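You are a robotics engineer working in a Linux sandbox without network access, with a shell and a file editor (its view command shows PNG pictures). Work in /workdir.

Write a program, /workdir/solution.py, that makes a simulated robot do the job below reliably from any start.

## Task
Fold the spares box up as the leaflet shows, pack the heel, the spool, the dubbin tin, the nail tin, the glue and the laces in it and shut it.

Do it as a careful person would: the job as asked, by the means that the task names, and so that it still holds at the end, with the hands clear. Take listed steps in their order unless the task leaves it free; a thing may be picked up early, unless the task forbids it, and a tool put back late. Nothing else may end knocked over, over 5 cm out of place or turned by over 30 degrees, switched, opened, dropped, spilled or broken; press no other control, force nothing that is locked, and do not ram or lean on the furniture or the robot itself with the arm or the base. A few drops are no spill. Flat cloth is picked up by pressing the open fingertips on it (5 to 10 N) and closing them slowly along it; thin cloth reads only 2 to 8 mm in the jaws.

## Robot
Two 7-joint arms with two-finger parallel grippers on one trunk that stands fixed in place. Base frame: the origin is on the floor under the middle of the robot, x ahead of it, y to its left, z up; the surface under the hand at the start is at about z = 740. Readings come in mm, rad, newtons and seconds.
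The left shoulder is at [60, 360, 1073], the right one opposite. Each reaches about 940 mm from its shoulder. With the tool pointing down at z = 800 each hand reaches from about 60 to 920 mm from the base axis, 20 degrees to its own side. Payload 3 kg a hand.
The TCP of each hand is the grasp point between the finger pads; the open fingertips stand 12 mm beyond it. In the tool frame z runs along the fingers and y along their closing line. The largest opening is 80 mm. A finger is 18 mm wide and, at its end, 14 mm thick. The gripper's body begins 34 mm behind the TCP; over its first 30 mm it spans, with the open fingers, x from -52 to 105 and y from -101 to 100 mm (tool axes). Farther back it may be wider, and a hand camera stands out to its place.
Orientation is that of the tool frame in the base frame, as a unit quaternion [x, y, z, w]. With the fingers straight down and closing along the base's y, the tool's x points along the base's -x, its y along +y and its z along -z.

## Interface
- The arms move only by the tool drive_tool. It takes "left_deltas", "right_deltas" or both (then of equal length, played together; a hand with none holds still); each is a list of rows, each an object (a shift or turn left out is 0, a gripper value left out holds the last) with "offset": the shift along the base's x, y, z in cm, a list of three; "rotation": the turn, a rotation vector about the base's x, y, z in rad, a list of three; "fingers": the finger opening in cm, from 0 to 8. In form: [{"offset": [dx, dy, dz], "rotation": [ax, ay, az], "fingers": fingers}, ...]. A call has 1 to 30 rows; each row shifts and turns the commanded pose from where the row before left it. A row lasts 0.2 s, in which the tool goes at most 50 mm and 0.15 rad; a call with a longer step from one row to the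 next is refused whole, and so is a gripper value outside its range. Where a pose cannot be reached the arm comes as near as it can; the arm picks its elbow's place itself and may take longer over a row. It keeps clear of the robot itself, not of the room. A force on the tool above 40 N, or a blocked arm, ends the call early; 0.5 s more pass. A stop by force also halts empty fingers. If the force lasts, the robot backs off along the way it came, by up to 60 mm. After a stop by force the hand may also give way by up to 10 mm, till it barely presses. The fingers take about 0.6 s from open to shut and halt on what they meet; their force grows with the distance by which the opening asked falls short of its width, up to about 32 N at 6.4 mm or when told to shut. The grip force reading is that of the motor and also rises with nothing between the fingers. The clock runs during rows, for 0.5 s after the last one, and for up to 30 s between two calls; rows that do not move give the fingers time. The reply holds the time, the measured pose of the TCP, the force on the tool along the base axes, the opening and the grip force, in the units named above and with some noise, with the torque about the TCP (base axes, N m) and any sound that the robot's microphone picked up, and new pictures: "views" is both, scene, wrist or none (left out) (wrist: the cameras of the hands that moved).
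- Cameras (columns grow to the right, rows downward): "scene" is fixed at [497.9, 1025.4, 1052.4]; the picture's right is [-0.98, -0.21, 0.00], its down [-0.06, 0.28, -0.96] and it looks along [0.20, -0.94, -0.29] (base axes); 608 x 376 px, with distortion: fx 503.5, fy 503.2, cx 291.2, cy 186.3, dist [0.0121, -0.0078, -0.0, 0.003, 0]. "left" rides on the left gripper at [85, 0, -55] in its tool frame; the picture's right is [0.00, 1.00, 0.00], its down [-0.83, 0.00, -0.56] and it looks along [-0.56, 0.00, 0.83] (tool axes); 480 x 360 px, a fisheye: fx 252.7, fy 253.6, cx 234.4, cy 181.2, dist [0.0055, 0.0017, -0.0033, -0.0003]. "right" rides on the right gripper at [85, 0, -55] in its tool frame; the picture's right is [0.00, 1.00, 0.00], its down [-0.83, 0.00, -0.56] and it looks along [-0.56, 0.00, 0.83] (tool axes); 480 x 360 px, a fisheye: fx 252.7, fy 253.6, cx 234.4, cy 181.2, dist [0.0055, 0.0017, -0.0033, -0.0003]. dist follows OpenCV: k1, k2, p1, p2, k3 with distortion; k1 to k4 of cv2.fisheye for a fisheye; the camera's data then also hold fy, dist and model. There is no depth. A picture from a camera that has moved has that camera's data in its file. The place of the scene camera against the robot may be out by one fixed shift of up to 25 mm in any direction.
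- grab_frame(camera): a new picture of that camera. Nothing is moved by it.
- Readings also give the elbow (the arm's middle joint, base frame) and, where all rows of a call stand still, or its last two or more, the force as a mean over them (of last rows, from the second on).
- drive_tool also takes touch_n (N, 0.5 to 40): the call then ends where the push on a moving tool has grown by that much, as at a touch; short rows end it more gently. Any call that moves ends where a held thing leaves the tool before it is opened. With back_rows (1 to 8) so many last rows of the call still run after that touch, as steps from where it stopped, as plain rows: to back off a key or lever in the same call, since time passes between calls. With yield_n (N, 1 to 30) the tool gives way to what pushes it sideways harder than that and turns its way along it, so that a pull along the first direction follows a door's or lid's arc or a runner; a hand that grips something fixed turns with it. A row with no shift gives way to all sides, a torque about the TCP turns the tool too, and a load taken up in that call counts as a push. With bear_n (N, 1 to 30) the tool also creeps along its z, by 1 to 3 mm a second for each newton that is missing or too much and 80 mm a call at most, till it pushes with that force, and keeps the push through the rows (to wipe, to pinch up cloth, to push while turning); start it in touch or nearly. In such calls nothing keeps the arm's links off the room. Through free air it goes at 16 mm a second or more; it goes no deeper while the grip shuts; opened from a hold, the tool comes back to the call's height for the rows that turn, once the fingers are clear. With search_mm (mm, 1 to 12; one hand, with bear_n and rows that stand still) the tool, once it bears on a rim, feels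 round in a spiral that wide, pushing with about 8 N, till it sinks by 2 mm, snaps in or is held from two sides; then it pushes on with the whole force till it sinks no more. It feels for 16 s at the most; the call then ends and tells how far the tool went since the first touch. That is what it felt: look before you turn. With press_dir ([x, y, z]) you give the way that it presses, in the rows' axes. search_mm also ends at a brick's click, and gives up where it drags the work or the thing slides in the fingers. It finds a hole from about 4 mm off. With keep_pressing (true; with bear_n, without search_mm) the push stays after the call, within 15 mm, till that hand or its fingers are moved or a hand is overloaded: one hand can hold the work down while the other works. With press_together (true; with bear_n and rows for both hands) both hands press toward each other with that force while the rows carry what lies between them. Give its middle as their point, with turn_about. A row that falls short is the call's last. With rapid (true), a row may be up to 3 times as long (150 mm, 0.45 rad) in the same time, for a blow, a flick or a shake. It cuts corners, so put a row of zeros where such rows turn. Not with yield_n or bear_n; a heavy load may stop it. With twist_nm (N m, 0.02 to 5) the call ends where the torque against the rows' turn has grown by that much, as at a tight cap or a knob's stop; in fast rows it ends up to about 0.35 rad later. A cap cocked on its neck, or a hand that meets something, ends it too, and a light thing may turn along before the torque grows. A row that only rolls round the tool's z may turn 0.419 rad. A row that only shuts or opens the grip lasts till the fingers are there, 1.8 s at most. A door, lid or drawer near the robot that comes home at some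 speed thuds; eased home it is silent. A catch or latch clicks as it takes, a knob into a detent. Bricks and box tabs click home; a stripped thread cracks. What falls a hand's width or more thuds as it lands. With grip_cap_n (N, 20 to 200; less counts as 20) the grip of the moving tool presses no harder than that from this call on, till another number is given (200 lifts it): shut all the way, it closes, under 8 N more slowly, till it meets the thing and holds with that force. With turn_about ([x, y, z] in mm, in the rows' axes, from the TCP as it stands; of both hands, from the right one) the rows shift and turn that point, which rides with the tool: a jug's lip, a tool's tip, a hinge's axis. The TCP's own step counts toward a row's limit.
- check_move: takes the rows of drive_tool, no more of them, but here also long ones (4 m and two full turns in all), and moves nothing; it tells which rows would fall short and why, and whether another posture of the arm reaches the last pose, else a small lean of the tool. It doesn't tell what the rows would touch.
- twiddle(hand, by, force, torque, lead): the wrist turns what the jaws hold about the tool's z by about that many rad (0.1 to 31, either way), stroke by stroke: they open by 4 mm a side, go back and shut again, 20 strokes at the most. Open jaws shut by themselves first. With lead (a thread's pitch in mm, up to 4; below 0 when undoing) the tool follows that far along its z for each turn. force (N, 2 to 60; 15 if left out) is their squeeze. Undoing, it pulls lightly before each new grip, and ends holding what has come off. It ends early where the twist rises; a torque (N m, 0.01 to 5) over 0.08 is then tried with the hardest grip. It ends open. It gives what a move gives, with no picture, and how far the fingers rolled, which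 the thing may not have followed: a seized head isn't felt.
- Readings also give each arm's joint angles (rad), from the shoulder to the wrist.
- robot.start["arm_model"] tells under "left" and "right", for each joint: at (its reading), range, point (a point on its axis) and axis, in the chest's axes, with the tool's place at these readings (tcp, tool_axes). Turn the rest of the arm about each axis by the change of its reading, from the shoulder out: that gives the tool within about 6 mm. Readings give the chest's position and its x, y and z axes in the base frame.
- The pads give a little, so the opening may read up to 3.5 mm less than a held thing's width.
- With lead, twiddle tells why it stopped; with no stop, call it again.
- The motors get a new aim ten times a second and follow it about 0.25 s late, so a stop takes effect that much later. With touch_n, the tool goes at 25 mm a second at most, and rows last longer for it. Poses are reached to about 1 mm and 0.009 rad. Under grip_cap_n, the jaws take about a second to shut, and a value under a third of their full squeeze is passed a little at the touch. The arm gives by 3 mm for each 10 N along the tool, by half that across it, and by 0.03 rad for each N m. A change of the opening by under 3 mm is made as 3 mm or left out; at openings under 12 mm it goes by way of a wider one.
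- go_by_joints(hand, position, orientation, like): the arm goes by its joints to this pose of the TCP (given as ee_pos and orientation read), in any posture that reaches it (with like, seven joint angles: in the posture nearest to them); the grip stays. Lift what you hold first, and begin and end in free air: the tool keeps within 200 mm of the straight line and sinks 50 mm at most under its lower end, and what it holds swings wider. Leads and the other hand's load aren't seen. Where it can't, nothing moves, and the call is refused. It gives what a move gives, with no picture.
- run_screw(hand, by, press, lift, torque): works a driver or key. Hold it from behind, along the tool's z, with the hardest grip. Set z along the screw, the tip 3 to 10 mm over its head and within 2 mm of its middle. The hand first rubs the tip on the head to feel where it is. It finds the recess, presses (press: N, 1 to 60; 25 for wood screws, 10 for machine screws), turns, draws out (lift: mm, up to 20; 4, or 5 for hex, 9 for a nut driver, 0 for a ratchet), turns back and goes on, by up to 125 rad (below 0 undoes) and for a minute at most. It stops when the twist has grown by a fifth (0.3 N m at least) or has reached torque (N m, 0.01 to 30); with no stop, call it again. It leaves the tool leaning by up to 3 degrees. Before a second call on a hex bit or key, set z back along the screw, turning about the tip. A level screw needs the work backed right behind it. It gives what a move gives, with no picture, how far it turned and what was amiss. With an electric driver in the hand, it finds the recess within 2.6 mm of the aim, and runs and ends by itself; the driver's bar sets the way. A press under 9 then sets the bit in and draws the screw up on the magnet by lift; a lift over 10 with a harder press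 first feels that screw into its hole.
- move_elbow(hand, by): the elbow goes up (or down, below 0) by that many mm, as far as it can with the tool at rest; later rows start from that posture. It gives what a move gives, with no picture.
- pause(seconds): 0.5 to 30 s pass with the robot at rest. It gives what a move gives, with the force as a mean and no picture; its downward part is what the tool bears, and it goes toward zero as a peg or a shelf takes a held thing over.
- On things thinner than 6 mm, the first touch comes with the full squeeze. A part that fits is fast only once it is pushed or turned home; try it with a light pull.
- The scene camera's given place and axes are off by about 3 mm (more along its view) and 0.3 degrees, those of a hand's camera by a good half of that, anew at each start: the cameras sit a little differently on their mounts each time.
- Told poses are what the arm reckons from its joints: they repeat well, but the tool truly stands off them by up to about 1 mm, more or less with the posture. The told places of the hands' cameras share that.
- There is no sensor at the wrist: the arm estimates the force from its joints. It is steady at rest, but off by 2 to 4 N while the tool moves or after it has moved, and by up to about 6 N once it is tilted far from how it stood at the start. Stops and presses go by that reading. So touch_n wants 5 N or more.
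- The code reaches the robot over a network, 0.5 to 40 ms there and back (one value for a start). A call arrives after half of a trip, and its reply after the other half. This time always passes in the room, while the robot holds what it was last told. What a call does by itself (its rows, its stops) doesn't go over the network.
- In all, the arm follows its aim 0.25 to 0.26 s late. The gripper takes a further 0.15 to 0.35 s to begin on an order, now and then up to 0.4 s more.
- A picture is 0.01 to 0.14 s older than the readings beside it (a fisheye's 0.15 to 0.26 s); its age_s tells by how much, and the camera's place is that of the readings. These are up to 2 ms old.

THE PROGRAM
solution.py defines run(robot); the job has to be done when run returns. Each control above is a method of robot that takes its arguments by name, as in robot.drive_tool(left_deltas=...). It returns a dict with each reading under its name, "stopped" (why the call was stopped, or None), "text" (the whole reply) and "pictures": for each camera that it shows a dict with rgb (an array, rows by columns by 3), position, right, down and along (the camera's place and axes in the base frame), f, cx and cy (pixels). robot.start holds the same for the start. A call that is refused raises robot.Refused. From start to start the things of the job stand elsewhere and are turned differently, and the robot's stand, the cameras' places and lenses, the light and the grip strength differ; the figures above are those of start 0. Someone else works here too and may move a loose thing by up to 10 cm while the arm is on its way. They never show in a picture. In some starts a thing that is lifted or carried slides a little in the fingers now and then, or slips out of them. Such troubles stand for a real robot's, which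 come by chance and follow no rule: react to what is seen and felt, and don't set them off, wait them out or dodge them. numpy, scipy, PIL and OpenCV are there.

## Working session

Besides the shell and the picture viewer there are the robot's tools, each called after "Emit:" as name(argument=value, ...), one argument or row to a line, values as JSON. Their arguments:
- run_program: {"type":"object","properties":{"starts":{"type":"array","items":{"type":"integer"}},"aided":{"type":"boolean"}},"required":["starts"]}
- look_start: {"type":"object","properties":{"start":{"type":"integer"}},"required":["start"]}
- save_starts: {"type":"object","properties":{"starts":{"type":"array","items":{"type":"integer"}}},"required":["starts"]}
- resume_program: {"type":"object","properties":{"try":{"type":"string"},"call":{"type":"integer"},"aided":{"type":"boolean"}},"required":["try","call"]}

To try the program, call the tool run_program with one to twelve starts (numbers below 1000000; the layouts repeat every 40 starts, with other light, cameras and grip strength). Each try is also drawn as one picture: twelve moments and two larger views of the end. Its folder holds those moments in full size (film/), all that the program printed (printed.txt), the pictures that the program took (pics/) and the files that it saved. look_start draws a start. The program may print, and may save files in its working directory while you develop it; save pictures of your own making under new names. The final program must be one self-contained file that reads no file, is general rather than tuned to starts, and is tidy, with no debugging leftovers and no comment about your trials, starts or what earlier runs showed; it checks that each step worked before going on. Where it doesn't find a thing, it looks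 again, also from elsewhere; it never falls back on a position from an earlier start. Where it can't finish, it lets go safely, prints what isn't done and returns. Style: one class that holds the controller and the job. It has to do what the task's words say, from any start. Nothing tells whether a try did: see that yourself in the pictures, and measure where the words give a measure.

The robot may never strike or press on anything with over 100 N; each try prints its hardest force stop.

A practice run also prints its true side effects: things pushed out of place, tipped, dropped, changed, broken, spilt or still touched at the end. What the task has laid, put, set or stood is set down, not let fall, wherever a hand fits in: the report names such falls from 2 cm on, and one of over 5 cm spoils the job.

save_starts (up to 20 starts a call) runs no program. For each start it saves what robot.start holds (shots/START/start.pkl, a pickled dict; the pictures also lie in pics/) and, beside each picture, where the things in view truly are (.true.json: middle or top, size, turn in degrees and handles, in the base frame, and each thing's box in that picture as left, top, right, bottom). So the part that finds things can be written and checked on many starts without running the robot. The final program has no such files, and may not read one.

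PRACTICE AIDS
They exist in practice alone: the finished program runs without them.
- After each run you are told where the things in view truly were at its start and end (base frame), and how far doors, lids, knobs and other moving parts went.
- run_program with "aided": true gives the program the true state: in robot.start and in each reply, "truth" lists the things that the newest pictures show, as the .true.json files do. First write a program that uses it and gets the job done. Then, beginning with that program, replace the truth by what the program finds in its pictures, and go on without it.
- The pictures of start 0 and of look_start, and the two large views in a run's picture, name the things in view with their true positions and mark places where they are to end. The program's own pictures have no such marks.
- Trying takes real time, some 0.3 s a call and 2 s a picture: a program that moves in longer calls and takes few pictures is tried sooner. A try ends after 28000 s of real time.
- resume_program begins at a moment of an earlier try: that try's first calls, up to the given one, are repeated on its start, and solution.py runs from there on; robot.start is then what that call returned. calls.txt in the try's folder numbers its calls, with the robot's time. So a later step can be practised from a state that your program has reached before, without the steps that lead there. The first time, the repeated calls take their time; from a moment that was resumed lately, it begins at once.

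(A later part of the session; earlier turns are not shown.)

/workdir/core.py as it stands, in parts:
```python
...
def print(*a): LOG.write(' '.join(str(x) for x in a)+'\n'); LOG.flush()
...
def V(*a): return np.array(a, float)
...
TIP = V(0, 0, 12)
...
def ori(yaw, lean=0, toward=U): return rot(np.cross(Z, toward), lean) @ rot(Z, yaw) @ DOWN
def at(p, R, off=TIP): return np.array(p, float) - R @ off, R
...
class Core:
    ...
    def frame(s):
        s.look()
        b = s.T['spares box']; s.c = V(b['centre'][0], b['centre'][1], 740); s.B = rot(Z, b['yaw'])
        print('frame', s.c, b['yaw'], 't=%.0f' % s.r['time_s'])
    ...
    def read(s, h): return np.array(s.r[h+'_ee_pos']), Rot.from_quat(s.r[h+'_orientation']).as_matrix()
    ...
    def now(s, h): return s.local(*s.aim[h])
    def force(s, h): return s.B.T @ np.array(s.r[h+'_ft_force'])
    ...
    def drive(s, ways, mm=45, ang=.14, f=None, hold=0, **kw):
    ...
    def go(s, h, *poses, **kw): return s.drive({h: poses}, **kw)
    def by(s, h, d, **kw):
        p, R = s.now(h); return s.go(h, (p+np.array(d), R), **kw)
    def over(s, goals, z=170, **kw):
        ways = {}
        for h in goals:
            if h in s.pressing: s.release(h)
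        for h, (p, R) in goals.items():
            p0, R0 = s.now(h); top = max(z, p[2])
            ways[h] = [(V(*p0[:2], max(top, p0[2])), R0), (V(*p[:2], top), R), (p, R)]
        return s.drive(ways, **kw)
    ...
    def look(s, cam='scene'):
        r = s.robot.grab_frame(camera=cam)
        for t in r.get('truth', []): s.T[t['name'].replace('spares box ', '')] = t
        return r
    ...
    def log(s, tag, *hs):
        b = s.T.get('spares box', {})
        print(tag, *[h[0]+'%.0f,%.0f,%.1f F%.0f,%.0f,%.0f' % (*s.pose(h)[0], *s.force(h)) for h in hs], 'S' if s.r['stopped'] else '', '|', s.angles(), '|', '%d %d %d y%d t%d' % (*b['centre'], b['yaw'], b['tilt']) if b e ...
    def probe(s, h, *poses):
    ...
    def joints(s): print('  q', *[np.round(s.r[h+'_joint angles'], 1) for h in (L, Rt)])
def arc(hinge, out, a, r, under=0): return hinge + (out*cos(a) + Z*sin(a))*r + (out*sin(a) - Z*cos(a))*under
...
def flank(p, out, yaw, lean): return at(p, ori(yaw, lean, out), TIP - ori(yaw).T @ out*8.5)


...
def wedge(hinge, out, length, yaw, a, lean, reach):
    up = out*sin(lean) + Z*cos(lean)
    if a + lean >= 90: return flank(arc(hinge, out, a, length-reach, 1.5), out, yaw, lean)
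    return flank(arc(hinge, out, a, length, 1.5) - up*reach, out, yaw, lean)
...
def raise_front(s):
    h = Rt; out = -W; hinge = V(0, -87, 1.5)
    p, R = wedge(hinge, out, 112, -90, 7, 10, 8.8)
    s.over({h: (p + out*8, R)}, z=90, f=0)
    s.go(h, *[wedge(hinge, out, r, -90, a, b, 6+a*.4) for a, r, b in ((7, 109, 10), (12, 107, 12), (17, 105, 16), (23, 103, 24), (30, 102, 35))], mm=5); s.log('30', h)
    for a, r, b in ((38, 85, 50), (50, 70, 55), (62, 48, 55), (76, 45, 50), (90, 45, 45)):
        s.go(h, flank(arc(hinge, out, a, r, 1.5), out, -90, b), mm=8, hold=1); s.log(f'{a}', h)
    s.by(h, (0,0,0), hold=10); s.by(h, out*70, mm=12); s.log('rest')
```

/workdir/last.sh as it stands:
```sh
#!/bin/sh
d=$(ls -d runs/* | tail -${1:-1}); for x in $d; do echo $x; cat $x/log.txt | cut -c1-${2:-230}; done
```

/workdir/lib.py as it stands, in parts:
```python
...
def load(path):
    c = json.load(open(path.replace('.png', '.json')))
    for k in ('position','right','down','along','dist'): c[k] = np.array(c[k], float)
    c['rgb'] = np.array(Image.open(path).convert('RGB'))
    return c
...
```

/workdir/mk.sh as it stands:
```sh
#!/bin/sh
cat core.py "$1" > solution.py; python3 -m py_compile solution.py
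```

```bash
cd /workdir && ./last.sh
```

```text
runs/022_start30
frame [506. 110. 740.] 0.0 t=136
  q [-0.3  0.6  0.6  2.4  0.1  0.1 -1.4] [ 0.3  0.1  0.2  2.4 -0.   0.6 -0.3]
frame [506. 110. 740.] 0.0 t=148
  q [-0.3  0.6  0.6  2.4  0.1  0.2 -1.4] [0.6 0.4 0.3 2.6 0.2 0.  0.7]
edge r-149,-83,64.7 F-5,-1,-1  | LBE=84 LFE=88 LS=26 RBE=85 RFE=86 RS=49 | 509 109 741 y1 t0 
edge r-115,-82,75.9 F-5,-1,0  | LBE=84 LFE=89 LS=58 RBE=85 RFE=85 RS=49 | 509 109 741 y1 t0 
off  | LBE=84 LFE=85 LS=27 RBE=85 RFE=85 RS=49 | 509 109 741 y1 t0 
50 r-156,-45,40.5 F-6,-2,1  | LBE=84 LFE=85 LS=46 RBE=85 RFE=85 RS=49 | 509 109 741 y1 t0 
96 r-120,-44,53.3 F-5,-0,0  | LBE=84 LFE=85 LS=90 RBE=85 RFE=85 RS=49 | 509 109 741 y1 t0 
  q [-0.3  0.6  0.6  2.4  0.1  0.1 -1.4] [ 1.2  0.5 -0.3  2.3 -0.1  0.3  1.1]
rest  | LBE=84 LFE=85 LS=48 RBE=85 RFE=85 RS=49 | 509 109 741 y1 t0 
dz -0.5 c 4.2 n 6.4
up r-1,-171,31.7 F0,-9,-1  | FW=5 IW=4 LBE=84 LFE=85 LS=48 RBE=85 RFE=85 RS=49 WT=4 | 509 110 741 y1 t0 
up r-0,-165,46.7 F-2,-14,1  | FW=6 IW=11 LBE=84 LFE=85 LS=48 RBE=85 RFE=85 RS=49 WT=11 | 509 111 741 y1 t0 
up r-0,-151,58.3 F-3,-11,5  | IW=16 LBE=84 LFE=85 LS=48 RBE=85 RFE=85 RS=49 WT=35 | 509 111 741 y1 t0 
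off  | IW=2 LBE=84 LFE=85 LS=48 RBE=85 RFE=85 RS=49 WT=13 | 509 111 741 y1 t0 
  q [-0.3  0.6  0.6  2.4  0.1  0.1 -1.4] [ 0.8  0.5 -0.2  2.3  0.4  0.4  0.2]
30 r-0,-181,42.4 F0,-7,0  | FW=8 IW=12 LBE=84 LFE=85 LS=48 RBE=85 RFE=85 RS=49 WT=30 | 509 111 741 y1 t0 
38 r-1,-169,54.5 F-1,-5,-2  | FW=23 IW=10 LBE=84 LFE=85 LS=48 RBE=85 RFE=85 RS=49 WT=27 | 509 111 741 y1 t0 
50 r-0,-148,54.9 F1,-4,-1  | FW=42 IW=6 LBE=84 LFE=85 LS=48 RBE=85 RFE=85 RS=49 WT=22 | 509 111 741 y1 t0 
  STOP stopped in row 5 (right hand): the force on the tool passed its limit at 40 N (the readings are from after the stop); the commanded pose is now the measured one
62 r-0,-130,45.6 F-0,-4,-1 S | BW=2 FW=45 IW=4 LBE=84 LFE=85 LS=48 RBE=84 RFE=85 RS=49 WT=15 | 508 118 744 y0 t2 
76 r-0,-115,46.1 F0,-5,0  | FW=51 IW=3 LBE=84 LFE=85 LS=48 RBE=84 RFE=85 RS=49 WT=14 | 508 130 742 y-1 t1 
90 r0,-103,48.8 F0,-6,-1  | FW=54 IW=3 LBE=84 LFE=85 LS=48 RBE=84 RFE=85 RS=48 WT=14 | 508 139 742 y-1 t0 
rest  | FW=27 IW=3 LBE=84 LFE=85 LS=48 RBE=84 RFE=85 RS=48 WT=14 | 508 138 741 y-1 t0 
  q [-0.3  0.6  0.6  2.4  0.1  0.1 -1.4] [0.5 0.5 0.  2.2 1.6 0.7 0.6]
```

```bash
cd /workdir && python3 - <<'E'
s=open('core.py').read()
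s=s.replace("print(tag, *[h[0]","print('%.0fs' % s.r['time_s'], tag, *[h[0]")
i=s.index("    for a, r, b in ((38, 85, 50)")
s=s[:i]+"""    for a, r, b in ((35, 80, 35), (50, 75, 35), (70, 73, 28), (85, 73, 20), (96, 73, 15)):
        s.go(h, flank(arc(hinge, out, a, r), out, -90, b), mm=8, hold=1); s.log(f'{a}', h)
    s.by(h, (0,0,0), hold=15); s.by(h, out*75+Z*10, mm=12); s.by(h, out*30+Z*60); s.look(); s.log('rest')
def press_ears(s):
    h = L; R = ori(-90)
    s.over({h: at(V(0, 88, 32), R)}, z=100, f=0); s.joints()
    for z in (22, 18, 14, 10, 7, 5):
        s.go(h, at(V(0, 88, z), R), mm=3, hold=2); s.look(); s.log('press', h)
        if s.force(h)[2] > 22 or s.r['stopped']: break
"""
open('core.py','w').write(s)
E
cat > e9.py <<'E'

def run(robot):
    s = Core(robot); s.frame(); s.pressing = {L}
    try:
        raise_front(s); press_ears(s)
    except Stop: pass
E
./mk.sh e9.py; sed -n '92,112p' runs/022_start30/calls.txt | tr '\n' ';'
```

```text
92 173.0 s drive_tool;93 174.1 s drive_tool;94 175.6 s drive_tool;95 176.7 s drive_tool;96 177.8 s drive_tool;97 178.9 s drive_tool;98 181.4 s drive_tool;99 184.0 s drive_tool;100 186.5 s drive_tool;101 188.1 s drive_tool;102 191.6 s drive_tool;103 194.6 s drive_tool;104 195.7 s drive_tool;105 197.0 s drive_tool;106 198.4 s drive_tool;107 199.8 s drive_tool;108 200.9 s drive_tool;109 203.6 s drive_tool;110 205.3 s drive_tool;111 205.3 s grab_frame;
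```

Emit:
resume_program(
  try="022_start30",
  call=101,
  aided=true,
)

```text
start 30: the program ran to its end; ended at 217 s after 21 calls; force stops 0; side effects: spares box right back ear is still touched; spares box left back ear is still touched; picture: runs/023_start30/film.png
truly, at the start (base frame, mm): spares box middle [512.0, 126.0, 741.0], turned 11.0 degrees; heel middle [706.0, -129.0, 748.0], turned -102.0 degrees; spares box inside top [512.0, 127.0, 743.0], turned 11.0 degrees; spool middle [673.0, -286.0, 751.0], turned -104.0 degrees; dubbin tin middle [553.0, -304.0, 748.0], turned 21.0 degrees; nail tin middle [582.0, -145.0, 748.0], turned -157.0 degrees; glue middle [404.0, -170.0, 749.0], turned -44.0 degrees; laces middle [547.0, -221.0, 749.0], turned -9.0 degrees; spares box right side middle [648.0, 152.0, 741.0], turned to 0.0 degrees (shut 90.0, open 0.0); spares box back wall middle [491.0, 237.0, 741.0], turned to -0.0 degrees (shut 90.0, open 0.0); spares box right back ear middle [627.0, 262.0, 741.0], turned to 0.0 degrees (shut 90.0, open 0.0); spares box front wall middle [534.0, 15.0, 741.0], turned to -0.0 degrees (shut 90.0, open 0.0); spares box right front ear middle [669.0, 41.0, 741.0], turned to -0.0 degrees (shut 90.0, open 0.0); spares box wall top middle [539.0, -15.0, 741.0], turned to -0.0 degrees (shut 90.0, open 0.0); spares box left side middle [377.0, 100.0, 741.0], turned to 0.0 degrees (shut 90.0, open 0.0); spares box inner wall middle [545.0, -44.0, 741.0], turned to -0.0 degrees (shut 90.0, open 0.0)
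truly, at the end (base frame, mm): spares box middle [509.0, 111.0, 741.0], turned 1.0 degrees; heel middle [706.0, -129.0, 748.0], turned -102.0 degrees; spares box inside top [509.0, 113.0, 743.0], turned 1.0 degrees; spool middle [673.0, -286.0, 751.0], turned -104.0 degrees; dubbin tin middle [553.0, -304.0, 748.0], turned 21.0 degrees; nail tin middle [582.0, -145.0, 748.0], turned -157.0 degrees; glue middle [404.0, -170.0, 749.0], turned -44.0 degrees; laces middle [547.0, -221.0, 749.0], turned -9.0 degrees; spares box back wall middle [507.0, 224.0, 741.0], turned to 0.2 degrees (shut 90.0, open 0.0); spares box inner wall middle [511.0, -25.0, 811.0], turned to 3.9 degrees (shut 90.0, open 0.0); spares box right back ear middle [615.0, 198.0, 781.0], turned to 85.3 degrees (shut 90.0, open 0.0); spares box left back ear middle [397.0, 196.0, 781.0], turned to 83.0 degrees (shut 90.0, open 0.0); spares box wall top middle [511.0, -13.0, 784.0], turned to 16.0 degrees (shut 90.0, open 0.0); spares box lid middle [505.0, 332.0, 742.0], turned to -0.1 degrees (shut 90.0, open 0.0); spares box right side middle [638.0, 113.0, 761.0], turned to 47.4 degrees (shut 90.0, open 0.0); spares box left side middle [378.0, 109.0, 760.0], turned to 43.8 degrees (shut 90.0, open 0.0)
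truly, parts that move: spares box right side turns from 90 (shut) to 0 (open) degrees: 0 at the start, 0 to 49 on the way, 47.4 at the end; spares box back wall turns from 90 (shut) to 0 (open) degrees: -0 at the start, -0 to 0.2 on the way, 0.2 at the end; spares box right back ear turns from 90 (shut) to 0 (open) degrees: 0 at the start, 0 to 85.3 on the way, 85.3 at the end; spares box front wall turns from 90 (shut) to 0 (open) degrees: -0 at the start, -0 to 88.2 on the way, 47.3 at the end; spares box right front ear turns from 90 (shut) to 0 (open) degrees: -0 at the start, -0 to 95.7 on the way, 85.7 at the end; spares box wall top turns from 90 (shut) to 0 (open) degrees: -0 at the start, -0 to 36.8 on the way, 16 at the end; spares box left side turns from 90 (shut) to 0 (open) degrees: 0 at the start, 0 to 90.4 on the way, 43.8 at the end; spares box inner wall turns from 90 (shut) to 0 (open) degrees: -0 at the start, -0 to 16 on the way, 3.9 at the end
```

```bash
cd /workdir && ./last.sh
```

```text
runs/023_start30
frame [509. 111. 740.] 1.0 t=188
195s 30 r0,-183,42.9 F1,-9,2  | FW=2 IW=15 LBE=84 LFE=85 LS=48 RBE=85 RFE=85 RS=49 WT=37 | 509 111 741 y1 t0 
196s 35 r-1,-167,51.8 F-1,-6,-1  | FW=21 IW=10 LBE=84 LFE=85 LS=48 RBE=85 RFE=85 RS=49 WT=29 | 509 111 741 y1 t0 
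197s 50 r0,-151,63.6 F-1,-5,-1  | FW=39 IW=8 LBE=84 LFE=85 LS=48 RBE=85 RFE=85 RS=49 WT=27 | 509 111 741 y1 t0 
199s 70 r-1,-126,77.1 F-1,-4,-2  | FW=62 IW=7 LBE=84 LFE=85 LS=48 RBE=85 RFE=85 RS=49 WT=24 | 509 111 741 y1 t0 
200s 85 r-0,-106,83.4 F0,-5,0  | FW=77 IW=7 LBE=84 LFE=85 LS=48 RBE=85 RFE=85 RS=49 WT=24 | 509 111 741 y1 t0 
201s 96 r-0,-92,84.2 F0,-5,2  | FW=88 IW=6 LBE=84 LFE=96 LS=48 RBE=85 RFE=96 RS=49 WT=23 | 509 111 741 y1 t0 
208s rest  | FW=47 IW=4 LBE=84 LFE=85 LS=48 RBE=85 RFE=86 RS=49 WT=16 | 509 111 741 y1 t0 
  q [-0.   0.4  0.3  2.4 -0.4  0.3 -0.9] [ 0.9  0.2 -0.3  2.3  0.6  0.5  1.6]
213s press l0,87,35.9 F-0,-0,5  | FW=47 IW=4 LBE=84 LFE=85 LS=47 RBE=85 RFE=86 RS=49 WT=16 | 509 111 741 y1 t0 
214s press l1,87,34.8 F-1,1,9  | FW=47 IW=4 LBE=83 LFE=85 LS=45 RBE=85 RFE=86 RS=49 WT=16 | 509 111 741 y1 t0 
216s press l1,87,33.8 F-0,0,15  | FW=47 IW=4 LBE=83 LFE=85 LS=44 RBE=85 RFE=86 RS=48 WT=16 | 509 111 741 y1 t0 
  SHORT left 12 [0.031, 0.445, 0.241, 2.442, -0.436, 0.25, -0.883] []
```

```bash
cd /workdir && python3 - <<'E'
s=open('core.py').read()
i=s.index("def press_ears(s):")
s=s[:i]+"""def press_ears(s):
    hinge = V(110.5, 86, 1.5)
    def C(a, up=0, tilt=None):
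        t = np.interp(a, [60, 85], [22, 10]) if tilt is None else tilt
        return at(arc(hinge, U, a, 50.5, -38.5) + Z*up, ori(-90, t, U), V(0, 78, -34))
    def Q(a): return wedge(V(-110.5, -45, 1.5), -U, 52.5, 0, a, np.interp(a, [40, 90], [18, 10]), np.interp(a, [18, 60], [8, 12]))
    p, R = Q(40)
    s.over({L: C(42, 4), Rt: (p-U*5, R)}, z=120, f=0); s.joints()
    for a0, a1 in ((42, 60), (60, 75), (75, 90)):
        A = np.linspace(a0, a1, 4)
        s.drive({L: [C(a, np.interp(a, [42, 50, 75, 90], [3, -.5, -.5, 1])) for a in A], Rt: [Q(a+np.interp(a, [42, 90], [0, 6])) for a in A]}, mm=5, hold=2); s.look(); s.log('both', L, Rt)
    s.go(L, C(90, 1, 5), at(V(0, 86, 53), ori(-90), V(0, 0, -34)), mm=5, ang=.04, hold=2); s.look(); s.log('level', L, Rt)
    s.by(L, (0,0,0), bear_n=18, keep_pressing=True, hold=4, press_dir=-Z); s.pressing.add(L); s.log('bear', L)
    s.by(Rt, -U*25, mm=10); s.by(Rt, -U*10-W*60+Z*90); s.look(); s.log('free', L)
def roll(s):
    h = Rt
    def A(v, z, w, lean=12): return (*at(V(0, v, z), ori(0, lean, -W), TIP + W*w/2), w)
    s.over({h: A(-165, 70, 50)[:2]}, z=130, f=50); s.joints()
    for q in ((-135, 72, 50), (-105, 82, 50), (-80, 80, 50), (-58, 68, 50), (-46, 56, 50), (-46, 46, 50)):
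        s.go(h, A(*q), mm=6, hold=1); s.look(); s.log(str(q), h)
"""
open('core.py','w').write(s)
E
cat > e9.py <<'E'

def run(robot):
    s = Core(robot); s.frame(); s.pressing = {L}
    try:
        press_ears(s); roll(s)
    except Stop: pass
E
./mk.sh e9.py; tail -14 runs/023_start30/calls.txt | tr '\n' ';'
```

```text
109 201.2 s drive_tool;110 204.9 s drive_tool;111 206.8 s drive_tool;112 208.5 s drive_tool;113 208.5 s grab_frame;114 209.4 s drive_tool;115 211.3 s drive_tool;116 213.1 s drive_tool;117 213.1 s grab_frame;118 214.4 s drive_tool;119 214.4 s grab_frame;120 215.7 s drive_tool;121 215.7 s grab_frame;122 217.0 s drive_tool;
```

Emit:
resume_program(
  try="023_start30",
  call=113,
  aided=true,
)

```text
start 30: the program ran to its end; ended at 239 s after 28 calls; force stops 0; side effects: spares box inner is still touched; spares box right back ear is still touched; spares box left back ear is still touched; picture: runs/024_start30/film.png
truly, at the start (base frame, mm): spares box middle [512.0, 126.0, 741.0], turned 11.0 degrees; heel middle [706.0, -129.0, 748.0], turned -102.0 degrees; spares box inside top [512.0, 127.0, 743.0], turned 11.0 degrees; spool middle [673.0, -286.0, 751.0], turned -104.0 degrees; dubbin tin middle [553.0, -304.0, 748.0], turned 21.0 degrees; nail tin middle [582.0, -145.0, 748.0], turned -157.0 degrees; glue middle [404.0, -170.0, 749.0], turned -44.0 degrees; laces middle [547.0, -221.0, 749.0], turned -9.0 degrees; spares box right side middle [648.0, 152.0, 741.0], turned to 0.0 degrees (shut 90.0, open 0.0); spares box back wall middle [491.0, 237.0, 741.0], turned to -0.0 degrees (shut 90.0, open 0.0); spares box right back ear middle [627.0, 262.0, 741.0], turned to 0.0 degrees (shut 90.0, open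 0.0); spares box front wall middle [534.0, 15.0, 741.0], turned to -0.0 degrees (shut 90.0, open 0.0); spares box right front ear middle [669.0, 41.0, 741.0], turned to -0.0 degrees (shut 90.0, open 0.0); spares box wall top middle [539.0, -15.0, 741.0], turned to -0.0 degrees (shut 90.0, open 0.0); spares box left side middle [377.0, 100.0, 741.0], turned to 0.0 degrees (shut 90.0, open 0.0); spares box inner wall middle [545.0, -44.0, 741.0], turned to -0.0 degrees (shut 90.0, open 0.0)
truly, at the end (base frame, mm): spares box middle [536.0, 117.0, 741.0], turned 6.0 degrees; heel middle [706.0, -129.0, 748.0], turned -102.0 degrees; spares box inside top [536.0, 119.0, 743.0], turned 6.0 degrees; spool middle [673.0, -286.0, 751.0], turned -104.0 degrees; dubbin tin middle [553.0, -304.0, 748.0], turned 21.0 degrees; nail tin middle [582.0, -145.0, 748.0], turned -157.0 degrees; glue middle [404.0, -170.0, 749.0], turned -44.0 degrees; laces middle [547.0, -221.0, 749.0], turned -9.0 degrees; spares box wall top middle [543.0, 48.0, 793.0], turned to 79.5 degrees (shut 90.0, open 0.0); spares box front wall middle [544.0, 38.0, 767.0], turned to 104.1 degrees (shut 90.0, open 0.0); spares box back wall middle [524.0, 230.0, 741.0], turned to 0.2 degrees (shut 90.0, open 0.0); spares box inner wall middle [540.0, 76.0, 786.0], turned to 10.5 degrees (shut 90.0, open 0.0); spares box left back ear middle [435.0, 194.0, 776.0], turned to 83.5 degrees (shut 90.0, open 0.0); spares box left front ear middle [429.0, 51.0, 769.0], turned to 164.5 degrees (shut 90.0, open 0.0); spares box right back ear middle [619.0, 208.0, 776.0], turned to 93.3 degrees (shut 90.0, open 0.0); spares box left side middle [416.0, 105.0, 767.0], turned to 71.6 degrees (shut 90.0, open 0.0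)
truly, parts that move: spares box right side turns from 90 (shut) to 0 (open) degrees: 0 at the start, 0 to 89.9 on the way, 71.7 at the end; spares box back wall turns from 90 (shut) to 0 (open) degrees: -0 at the start, -0 to 1 on the way, 0.2 at the end; spares box right back ear turns from 90 (shut) to 0 (open) degrees: 0 at the start, 0 to 93.3 on the way, 93.3 at the end; spares box front wall turns from 90 (shut) to 0 (open) degrees: -0 at the start, -0 to 104.1 on the way, 104.1 at the end; spares box right front ear turns from 90 (shut) to 0 (open) degrees: -0 at the start, -0 to 95.7 on the way, 85.7 at the end; spares box wall top turns from 90 (shut) to 0 (open) degrees: -0 at the start, -0 to 79.5 on the way, 79.5 at the end; spares box left side turns from 90 (shut) to 0 (open) degrees: 0 at the start, 0 to 71.7 on the way, 71.6 at the end; spares box inner wall turns from 90 (shut) to 0 (open) degrees: -0 at the start, -0 to 15.1 on the way, 10.5 at the end
```

```bash
cd /workdir && ./last.sh
```

```text
runs/024_start30
frame [509. 111. 740.] 1.0 t=208
  q [-0.2  0.6  0.5  2.1 -0.2  1.  -1.1] [ 1.4  0.5 -0.4  2.4 -0.6  0.1  1.6]
216s both l18,85,62.8 F3,-1,-0 r-144,-45,45.0 F-3,-0,0  | FW=47 IW=4 LBE=84 LFE=85 LS=60 RBE=86 RFE=86 RS=62 WT=16 | 512 111 742 y2 t0 
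219s both l2,85,47.6 F2,1,1 r-130,-46,50.8 F-2,-1,-0  | BW=1 FW=47 IW=4 LBE=84 LFE=85 LS=67 RBE=88 RFE=86 RS=77 WT=16 | 520 112 743 y3 t1 
221s both l-10,86,34.1 F2,-0,1 r-118,-46,51.7 F-4,-1,-1  | FW=47 IW=4 LBE=84 LFE=85 LS=71 RBE=89 RFE=86 RS=90 WT=16 | 528 114 743 y4 t1 
223s level l2,85,27.1 F2,1,20 r-118,-46,51.9 F-2,0,-0  | FW=47 IW=4 LBE=82 LFE=85 LS=71 RBE=90 RFE=86 RS=72 WT=16 | 535 116 741 y5 t0 
225s bear l2,85,27.1 F3,1,18  | FW=47 IW=4 LBE=82 LFE=85 LS=71 RBE=90 RFE=86 RS=72 WT=16 | 535 116 741 y5 t0 
227s free l3,85,27.1 F2,3,17  | FW=47 IW=4 LBE=82 LFE=85 LS=72 RBE=90 RFE=86 RS=72 WT=16 | 535 116 741 y5 t0 
  q [-0.1  0.5  0.3  2.4 -0.5  0.3 -0.9] [0.5 0.4 0.  2.3 0.5 0.4 0.1]
231s (-135, 72, 50) r0,-163,78.0 F-1,-2,1  | FW=60 IW=5 LBE=82 LFE=85 LS=72 RBE=90 RFE=86 RS=72 WT=18 | 535 116 741 y5 t0 
233s (-105, 82, 50) r0,-133,88.1 F0,-3,-0  | FW=77 IW=5 LBE=83 LFE=85 LS=72 RBE=90 RFE=86 RS=72 WT=19 | 535 116 742 y5 t0 
235s (-80, 80, 50) r-0,-108,86.4 F-3,-5,1  | FW=94 IW=5 LBE=83 LFE=102 LS=72 RBE=90 RFE=86 RS=72 WT=20 | 535 116 742 y5 t0 
237s (-58, 68, 50) r-0,-88,74.9 F-2,-8,4  | FW=103 IW=11 LBE=83 LFE=148 LS=72 RBE=91 RFE=86 RS=72 WT=35 | 535 116 742 y5 t0 
238s (-46, 56, 50) r1,-76,65.3 F-0,-8,8  | FW=104 IW=12 LBE=83 LFE=152 LS=72 RBE=93 RFE=86 RS=72 WT=57 | 536 117 741 y6 t0 
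239s (-46, 46, 50) r1,-74,56.9 F-0,-6,11  | FW=104 IW=10 LBE=84 LFE=164 LS=72 RBE=93 RFE=86 RS=72 WT=80 | 536 117 741 y6 t0 
```

```bash
cd /workdir && ls v | head -60 | tr '\n' ' '; ls runs/024_start30 runs/024_start30/film | tr '\n' ' '
```

```text
a.png left.png m_left0.png m_left1.png m_scene0.png m_scene1.png right.png scene.png runs/024_start30: calls.txt film film.png log.txt pics printed.txt solution.py  runs/024_start30/film: 00_186s.png 01_197s.png 02_209s.png 03_209s.png 04_219s.png 05_221s.png 06_227s.png 07_231s.png 08_235s.png 09_237s.png 10_239s.png 11_239s.png 
```

```bash
cd /workdir && ls runs/003_start0/pics | tr '\n' ' '; python3 - <<'E'
import json,glob,numpy as np
best=[]
for i in range(40):
    for f in glob.glob(f'shots/{i}/pics/*.true.json'):
        t=json.load(open(f))
        items=t if isinstance(t,list) else t.get('things',t)
        for x in items:
            if isinstance(x,dict) and 'leaflet' in x.get('name',''):
                b=x.get('box') or x.get('box_px')
                if b: best.append(((b[2]-b[0])*(b[3]-b[1]),f,b))
best.sort(reverse=True); print(best[:4])
E
```

```text
000_left.json 000_left.png 000_right.json 000_right.png 000_scene.json 000_scene.png 001_left.json 001_left.png 002_left.json 002_left.png 003_left.json 003_left.png 004_left.json 004_left.png 006_left.json 006_left.png 007_left.json 007_left.png 008_left.json 008_left.png 010_left.json 010_left.png 012_left.json 012_left.png 014_left.json 014_left.png 015_left.json 015_left.png 016_left.json 016_left.png 018_left.json 018_left.png 019_left.json 019_left.png [(61304, 'shots/22/pics/000_left.true.json', [44, 127, 360, 321]), (50490, 'shots/34/pics/000_left.true.json', [65, 171, 362, 341]), (44100, 'shots/22/pics/000_right.true.json', [326, 162, 522, 387]), (41925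, 'shots/16/pics/000_scene.true.json', [-25, 55, 190, 250])]
```

```bash
cd /workdir && python3 - <<'E'
import json,glob,numpy as np,cv2
best=[]
for i in range(40):
    f=f'shots/{i}/pics/000_scene.true.json'
    t=json.load(open(f)); items=t if isinstance(t,list) else t.get('things',t)
    for x in items:
        if isinstance(x,dict) and 'leaflet' in x.get('name',''):
            b=x.get('box') or x.get('box_px')
            if b and b[0]>0 and b[2]<608: best.append(((b[2]-b[0])*(b[3]-b[1]),i,b))
best.sort(reverse=True); print(best[:3])
a=cv2.imread('shots/22/pics/000_left.png'); b=best[0][2]; c=cv2.imread(f'shots/{best[0][1]}/pics/000_scene.png')[b[1]:b[3],b[0]:b[2]]
a=cv2.rotate(a[120:330,30:370],cv2.ROTATE_180)
a=cv2.resize(a,None,fx=2.4,fy=2.4,interpolation=cv2.INTER_CUBIC); c=cv2.resize(c,(int(c.shape[1]*a.shape[0]/c.shape[0]),a.shape[0]),interpolation=cv2.INTER_CUBIC)
cv2.imwrite('v/a.png',np.hstack([a,c]))
E
```

```text
[(35100, 22, [48, 57, 243, 237]), (21509, 34, [112, 77, 269, 214])]
```

View /workdir/v/a.png

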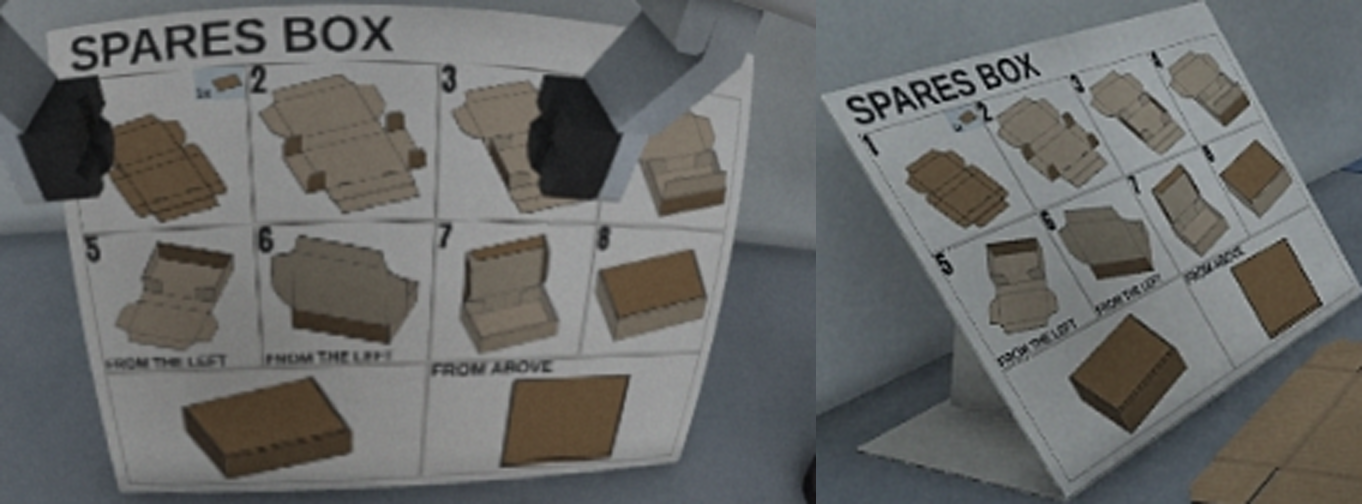

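```bash
cd /workdir
python3 - <<'E'
s=open('core.py').read()
i=s.index("def press_ears(s):"); j=s.index("def roll(s):")
s=s[:i]+"""def press_ears(s):
    h = L
    def P(u, z, t=0): return at(V(u, 86, z), ori(-90, t, U), V(0, 0, -34))
    s.over({h: P(14, 84, 7)}, z=120, f=0); s.joints()
    s.go(h, P(14, 80, 7), P(-4, 73, 7), P(-10, 70, 2), mm=4, ang=.03, hold=1); s.look(); s.log('first', h)
    for u in (8, -12, 12, -12, 12, -8, 0):
        p, R = s.now(h); z = (p + R @ V(0, 0, -34))[2]
        s.go(h, P(u, z), mm=4, bear_n=15, press_dir=-Z); s.look(); s.log(f'u{u}', h)
    s.by(L, (0,0,0), bear_n=18, keep_pressing=True, hold=4, press_dir=-Z); s.pressing.add(L); s.look(); s.log('bear', L)
"""+s[j:]
open('core.py','w').write(s)
E
cat > e9.py <<'E'

def run(robot):
    s = Core(robot); s.frame(); s.pressing = {L}
    try:
        press_ears(s)
    except Stop: pass
E
./mk.sh e9.py
```

```text
(no output)
```

Emit:
resume_program(
  try="023_start30",
  call=113,
  aided=true,
)

```text
start 30: the program ran to its end; ended at 227 s after 21 calls; force stops 0; side effects: spares box back is still touched; spares box right back ear is still touched; spares box left back ear is still touched; picture: runs/025_start30/film.png
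truly, at the start (base frame, mm): spares box middle [512.0, 126.0, 741.0], turned 11.0 degrees; heel middle [706.0, -129.0, 748.0], turned -102.0 degrees; spares box inside top [512.0, 127.0, 743.0], turned 11.0 degrees; spool middle [673.0, -286.0, 751.0], turned -104.0 degrees; dubbin tin middle [553.0, -304.0, 748.0], turned 21.0 degrees; nail tin middle [582.0, -145.0, 748.0], turned -157.0 degrees; glue middle [404.0, -170.0, 749.0], turned -44.0 degrees; laces middle [547.0, -221.0, 749.0], turned -9.0 degrees; spares box right side middle [648.0, 152.0, 741.0], turned to 0.0 degrees (shut 90.0, open 0.0); spares box back wall middle [491.0, 237.0, 741.0], turned to -0.0 degrees (shut 90.0, open 0.0); spares box right back ear middle [627.0, 262.0, 741.0], turned to 0.0 degrees (shut 90.0, open 0.0); spares box front wall middle [534.0, 15.0, 741.0], turned to -0.0 degrees (shut 90.0, open 0.0); spares box right front ear middle [669.0, 41.0, 741.0], turned to -0.0 degrees (shut 90.0, open 0.0); spares box wall top middle [539.0, -15.0, 741.0], turned to -0.0 degrees (shut 90.0, open 0.0); spares box left side middle [377.0, 100.0, 741.0], turned to 0.0 degrees (shut 90.0, open 0.0); spares box inner wall middle [545.0, -44.0, 741.0], turned to -0.0 degrees (shut 90.0, open 0.0)
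truly, at the end (base frame, mm): spares box middle [487.0, 95.0, 741.0], turned -3.0 degrees; heel middle [706.0, -129.0, 748.0], turned -102.0 degrees; spares box inside top [487.0, 97.0, 743.0], turned -3.0 degrees; spool middle [673.0, -286.0, 751.0], turned -104.0 degrees; dubbin tin middle [553.0, -304.0, 748.0], turned 21.0 degrees; nail tin middle [582.0, -145.0, 748.0], turned -157.0 degrees; glue middle [404.0, -170.0, 749.0], turned -44.0 degrees; laces middle [547.0, -221.0, 749.0], turned -9.0 degrees; spares box back wall middle [492.0, 208.0, 741.0], turned to 0.1 degrees (shut 90.0, open 0.0); spares box inner wall middle [481.0, -42.0, 810.0], turned to 3.8 degrees (shut 90.0, open 0.0); spares box right back ear middle [613.0, 193.0, 774.0], turned to 46.0 degrees (shut 90.0, open 0.0); spares box lid middle [497.0, 316.0, 741.0], turned to -0.0 degrees (shut 90.0, open 0.0); spares box left back ear middle [384.0, 192.0, 780.0], turned to 72.9 degrees (shut 90.0, open 0.0); spares box wall top middle [481.0, -30.0, 783.0], turned to 15.9 degrees (shut 90.0, open 0.0); spares box front wall middle [482.0, -10.0, 761.0], turned to 46.2 degrees (shut 90.0, open 0.0); spares box right side middle [620.0, 89.0, 756.0], turned to 33.9 degrees (shut 90.0, open 0.0)
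truly, parts that move: spares box right side turns from 90 (shut) to 0 (open) degrees: 0 at the start, 0 to 48.9 on the way, 33.9 at the end; spares box back wall turns from 90 (shut) to 0 (open) degrees: -0 at the start, -0 to 0.2 on the way, 0.1 at the end; spares box right back ear turns from 90 (shut) to 0 (open) degrees: 0 at the start, 0 to 84.7 on the way, 46 at the end; spares box front wall turns from 90 (shut) to 0 (open) degrees: -0 at the start, -0 to 47.4 on the way, 46.2 at the end; spares box right front ear turns from 90 (shut) to 0 (open) degrees: -0 at the start, -0 to 85.7 on the way, 85.7 at the end; spares box wall top turns from 90 (shut) to 0 (open) degrees: -0 at the start, -0 to 16 on the way, 15.9 at the end; spares box left side turns from 90 (shut) to 0 (open) degrees: 0 at the start, 0 to 62.7 on the way, 45.9 at the end; spares box inner wall turns from 90 (shut) to 0 (open) degrees: -0 at the start, -0 to 3.9 on the way, 3.8 at the end
```

```bash
cd /workdir && ./last.sh
```

```text
runs/025_start30
frame [509. 111. 740.] 1.0 t=208
  q [-0.2  0.5  0.4  2.3 -0.3  0.5 -1. ] [ 0.9  0.2 -0.3  2.3  0.6  0.5  1.6]
214s first l-11,85,36.4 F0,0,-1  | FW=47 IW=4 LBE=84 LS=48 RBE=84 RFE=86 RS=49 WT=16 | 509 111 741 y1 t0 
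215s u8 l10,85,32.2 F-1,-0,9  | FW=47 IW=4 LBE=84 LS=63 RBE=85 RFE=86 RS=35 WT=16 | 509 111 741 y1 t0 
217s u-12 l-13,86,33.4 F5,-0,15  | FW=47 IW=4 LBE=83 LS=46 RBE=85 RFE=86 RS=35 WT=16 | 509 111 742 y1 t0 
219s u12 l13,87,30.8 F4,-0,12  | FW=47 IW=4 LBE=82 LS=46 RBE=83 RFE=86 RS=30 WT=16 | 508 111 741 y1 t0 
221s u-12 l-12,86,31.1 F6,1,13  | FW=47 IW=4 LBE=79 LS=46 RBE=73 RFE=86 RS=37 WT=16 | 486 102 741 y-1 t0 
223s u12 l13,86,24.9 F2,1,9  | FW=47 IW=4 LBE=78 LS=46 RBE=71 RFE=86 RS=16 WT=16 | 486 102 741 y-1 t0 
225s u-8 l-10,86,17.1 F3,-1,1  | FW=46 IW=4 LBE=74 LS=46 RBE=47 RFE=86 RS=33 WT=16 | 481 95 741 y-3 t0 
226s u0 l-2,85,15.4 F-5,0,15  | FW=46 IW=4 LBE=73 LS=46 RBE=46 RFE=86 RS=34 WT=16 | 487 95 741 y-3 t0 
227s bear l-2,85,15.3 F-5,1,17  | FW=46 IW=4 LBE=73 LS=46 RBE=46 RFE=86 RS=34 WT=16 | 487 95 741 y-3 t0 
```

```bash
cd /workdir
python3 - <<'E'
s=open('core.py').read()
i=s.index("def press_ears(s):"); j=s.index("def roll(s):")
s=s[:i]+"""def press_ears(s):
    def C(a, up=0, tilt=None):
        t = np.interp(a, [60, 85], [22, 10]) if tilt is None else tilt
        return at(arc(V(110.5, 86, 1.5), U, a, 50.5, -38.5) + Z*up, ori(-90, t, U), V(0, 78, -34))
    def Q(a, up=0): return at(arc(V(-110.5, -85, 1.5), -U, a, 50.5, -38.5) + Z*up, ori(-90, 20, -U), V(0, -3, 12))
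    s.over({L: C(45, 5), Rt: Q(45, 5)}, z=120, f=0); s.joints()
    for a0, a1 in ((45, 60), (60, 75), (75, 90)):
        A = np.linspace(a0, a1, 4)
        s.drive({L: [C(a, np.interp(a, [45, 50, 75, 90], [2, -1.5, -1.5, 0])) for a in A], Rt: [Q(a, np.interp(a, [45, 50, 70, 90], [2, -1.5, -2, 0])) for a in A]}, mm=4, hold=2); s.look(); s.log('both', L, Rt)
    s.go(L, C(90, 0, 5), at(V(0, 86, 53), ori(-90), V(0, 0, -34)), mm=5, ang=.04, hold=2); s.look(); s.log('level', L, Rt)
    s.by(L, (0,0,0), bear_n=20, keep_pressing=True, hold=4, press_dir=-Z); s.pressing.add(L); s.log('bear', L)
    s.by(Rt, -U*10+Z*25, mm=10); s.by(Rt, -U*20-W*60+Z*60); s.look(); s.log('free', L)
"""+s[j:]
open('core.py','w').write(s)
E
./mk.sh e9.py
```

```text
(no output)
```

Emit:
resume_program(
  try="023_start30",
  call=113,
  aided=true,
)

```text
start 30: the program ran to its end; ended at 226 s after 15 calls; force stops 0; side effects: spares box right back ear is still touched; spares box left back ear is still touched; picture: runs/026_start30/film.png
truly, at the start (base frame, mm): spares box middle [512.0, 126.0, 741.0], turned 11.0 degrees; heel middle [706.0, -129.0, 748.0], turned -102.0 degrees; spares box inside top [512.0, 127.0, 743.0], turned 11.0 degrees; spool middle [673.0, -286.0, 751.0], turned -104.0 degrees; dubbin tin middle [553.0, -304.0, 748.0], turned 21.0 degrees; nail tin middle [582.0, -145.0, 748.0], turned -157.0 degrees; glue middle [404.0, -170.0, 749.0], turned -44.0 degrees; laces middle [547.0, -221.0, 749.0], turned -9.0 degrees; spares box right side middle [648.0, 152.0, 741.0], turned to 0.0 degrees (shut 90.0, open 0.0); spares box back wall middle [491.0, 237.0, 741.0], turned to -0.0 degrees (shut 90.0, open 0.0); spares box right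 back ear middle [627.0, 262.0, 741.0], turned to 0.0 degrees (shut 90.0, open 0.0); spares box front wall middle [534.0, 15.0, 741.0], turned to -0.0 degrees (shut 90.0, open 0.0); spares box right front ear middle [669.0, 41.0, 741.0], turned to -0.0 degrees (shut 90.0, open 0.0); spares box wall top middle [539.0, -15.0, 741.0], turned to -0.0 degrees (shut 90.0, open 0.0); spares box left side middle [377.0, 100.0, 741.0], turned to 0.0 degrees (shut 90.0, open 0.0); spares box inner wall middle [545.0, -44.0, 741.0], turned to -0.0 degrees (shut 90.0, open 0.0)
truly, at the end (base frame, mm): spares box middle [509.0, 111.0, 741.0], turned 1.0 degrees; heel middle [706.0, -129.0, 748.0], turned -102.0 degrees; spares box inside top [509.0, 112.0, 743.0], turned 1.0 degrees; spool middle [673.0, -286.0, 751.0], turned -104.0 degrees; dubbin tin middle [553.0, -304.0, 748.0], turned 21.0 degrees; nail tin middle [582.0, -145.0, 748.0], turned -157.0 degrees; glue middle [404.0, -170.0, 749.0], turned -44.0 degrees; laces middle [547.0, -221.0, 749.0], turned -9.0 degrees; spares box back wall middle [507.0, 224.0, 741.0], turned to 0.2 degrees (shut 90.0, open 0.0); spares box left back ear middle [426.0, 195.0, 768.0], turned to 84.4 degrees (shut 90.0, open 0.0); spares box right back ear middle [594.0, 199.0, 772.0], turned to 83.6 degrees (shut 90.0, open 0.0); spares box inner wall middle [512.0, -33.0, 804.0], turned to 3.8 degrees (shut 90.0, open 0.0); spares box lid middle [505.0, 332.0, 742.0], turned to -0.1 degrees (shut 90.0, open 0.0); spares box left front ear middle [429.0, 24.0, 768.0], turned to 86.6 degrees (shut 90.0, open 0.0); spares box left side middle [398.0, 109.0, 768.0], turned to 90.1 degrees (shut 90.0, open 0.0); spares box right side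 middle [625.0, 113.0, 768.0], turned to 82.2 degrees (shut 90.0, open 0.0)
truly, parts that move: spares box right side turns from 90 (shut) to 0 (open) degrees: 0 at the start, 0 to 82.2 on the way, 82.2 at the end; spares box back wall turns from 90 (shut) to 0 (open) degrees: -0 at the start, -0 to 0.2 on the way, 0.2 at the end; spares box right back ear turns from 90 (shut) to 0 (open) degrees: 0 at the start, 0 to 84.6 on the way, 83.6 at the end; spares box front wall turns from 90 (shut) to 0 (open) degrees: -0 at the start, -0 to 47.4 on the way, 40.5 at the end; spares box right front ear turns from 90 (shut) to 0 (open) degrees: -0 at the start, -0 to 85.7 on the way, 85.7 at the end; spares box wall top turns from 90 (shut) to 0 (open) degrees: -0 at the start, -0 to 16 on the way, 15.9 at the end; spares box left side turns from 90 (shut) to 0 (open) degrees: 0 at the start, 0 to 90.3 on the way, 90.1 at the end; spares box inner wall turns from 90 (shut) to 0 (open) degrees: -0 at the start, -0 to 3.9 on the way, 3.8 at the end
```

```bash
cd /workdir && ./last.sh; tail -1 runs/026*/calls.txt
```

```text
runs/026_start30
frame [509. 111. 740.] 1.0 t=208
  q [-0.2  0.6  0.5  2.1 -0.2  0.9 -1.1] [ 2.   0.7 -0.9  2.4  0.9  0.2  1.9]
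215s both l18,85,62.4 F1,-2,1 r-104,-86,77.0 F-2,-2,5  | FW=47 IW=4 LBE=84 LFE=85 LS=62 RBE=84 RFE=86 RS=49 WT=16 | 509 111 741 y1 t0 
217s both l2,85,47.7 F3,-1,-0 r-88,-86,73.0 F-4,-1,7  | FW=47 IW=4 LBE=84 LFE=85 LS=77 RBE=83 RFE=86 RS=49 WT=16 | 509 111 741 y1 t0 
220s both l-10,86,34.4 F2,-1,2 r-75,-85,67.7 F-5,1,10  | FW=40 IW=4 LBE=84 LFE=86 LS=90 RBE=83 RFE=86 RS=49 WT=16 | 509 111 741 y1 t0 
222s level l0,85,21.9 F-1,-1,4 r-75,-85,67.7 F-4,1,9  | FW=40 IW=4 LBE=84 LFE=86 LS=90 RBE=83 RFE=86 RS=49 WT=16 | 509 111 741 y1 t0 
223s bear l1,85,20.9 F-7,2,20  | FW=40 IW=4 LBE=84 LFE=87 LS=90 RBE=83 RFE=86 RS=49 WT=16 | 509 111 741 y1 t0 
226s free l1,85,20.9 F-6,0,20  | FW=40 IW=4 LBE=84 LFE=87 LS=90 RBE=84 RFE=86 RS=82 WT=16 | 509 111 741 y1 t0 
128 225.9 s grab_frame
```

```bash
cd /workdir && cat > sheet.py <<'E'
import sys,glob,cv2,numpy as np
# sheet.py run idx,idx,.. x0 y0 x1 y1 scale
d=sorted(glob.glob(f'runs/{int(sys.argv[1]):03d}_*'))[0]; fs=sorted(glob.glob(d+'/film/*.png'))
x0,y0,x1,y1=map(int,sys.argv[3:7]); k=float(sys.argv[7]); out=[]
for i in map(int,sys.argv[2].split(',')):
    a=cv2.resize(cv2.imread(fs[i])[y0:y1,x0:x1],None,fx=k,fy=k,interpolation=cv2.INTER_CUBIC); cv2.putText(a,fs[i].split('/')[-1],(4,14),0,.5,(0,255,255)); out.append(a)
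cv2.imwrite('v/a.png',np.hstack(out))
E
ls runs/026_start30/film | tr '\n' ' '; python3 sheet.py 26 5,7,9 170 90 420 290 2
```

```text
00_209s.png 01_209s.png 02_209s.png 03_209s.png 04_215s.png 05_217s.png 06_217s.png 07_220s.png 08_222s.png 09_226s.png 10_226s.png 11_226s.png 
```

View /workdir/v/a.png

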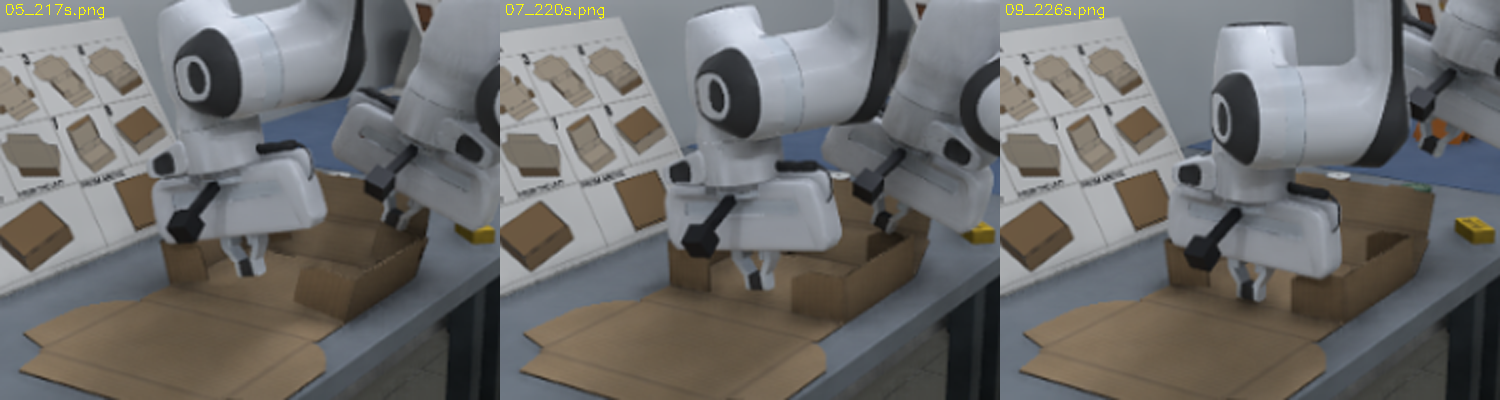

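```bash
cd /workdir && python3 - <<'E'
s=open('core.py').read()
i=s.index("def press_ears(s):")
s=s[:i]+"""def press_ears(s):
    def C(a, up=0): return at(arc(V(110.5, 86, 1.5), U, a, 50.5, -38.5) + Z*up, ori(-90, np.clip(92-a, 0, 22), U), V(0, 72, -34))
    def Q(a, up=0): return at(arc(V(-110.5, -84, 1.5), -U, a, 50.5, -38.5) + Z*up, ori(-90, 20, -U), V(0, -3, 12))
    s.over({L: C(45, 5), Rt: Q(45, 5)}, z=120, f=0); s.joints()
    for a0, a1 in ((45, 60), (60, 75), (75, 92)):
        A = np.linspace(a0, a1, 4)
        s.drive({L: [C(a, np.interp(a, [45, 50, 80, 92], [2, -2, -3.5, -2.5])) for a in A], Rt: [Q(a, np.interp(a, [45, 50, 70, 92], [2, -1.5, -2, 1])) for a in A]}, mm=4, ang=.04, hold=2); s.look(); s.look(L); s.log('both', L, Rt)
    s.by(L, (0,0,0), bear_n=20, keep_pressing=True, hold=4, press_dir=-Z); s.pressing.add(L); s.log('bear', L)
    s.by(Rt, -U*10+Z*25, mm=10); s.by(Rt, -U*20+Z*60); s.look(); s.look(Rt); s.log('free', L)
def roll(s):
    h = Rt
    def A(v, z, w, lean=12): return (*at(V(0, v, z), ori(0, lean, -W), TIP + W*w/2), w)
    s.over({h: A(-175, 66, 50)[:2]}, z=130, f=50); s.joints()
    for q in ((-135, 72, 50), (-105, 82, 50), (-80, 80, 50), (-58, 68, 50), (-46, 56, 50), (-44, 45, 50), (-49, 35, 42, 8), (-56, 28, 33, 5), (-64, 23, 25, 2), (-72, 20, 17, 0), (-77.5, 19, 11, 0)):
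        s.go(h, A(*q), mm=6 if q[2] == 50 else 3, hold=2); s.look(h); s.log(str(q)+' w%.1f' % s.r[h+'_width'], h)
    s.by(h, (0,0,0), f=0, hold=5); s.look(h); s.log('shut w%.1f' % s.r[h+'_width'], h)
    s.by(h, (0,0,0), f=40, hold=5); s.look(h); s.log('open', h)
"""
s=s.replace("s.r.get('sound', ''))","*[l for l in s.r['text'].split('\\n') if 'sound' in l or 'click' in l])")
open('core.py','w').write(s)
E
sed -i 's/press_ears(s)$/press_ears(s); roll(s)/' e9.py; ./mk.sh e9.py
```

```text
(no output)
```

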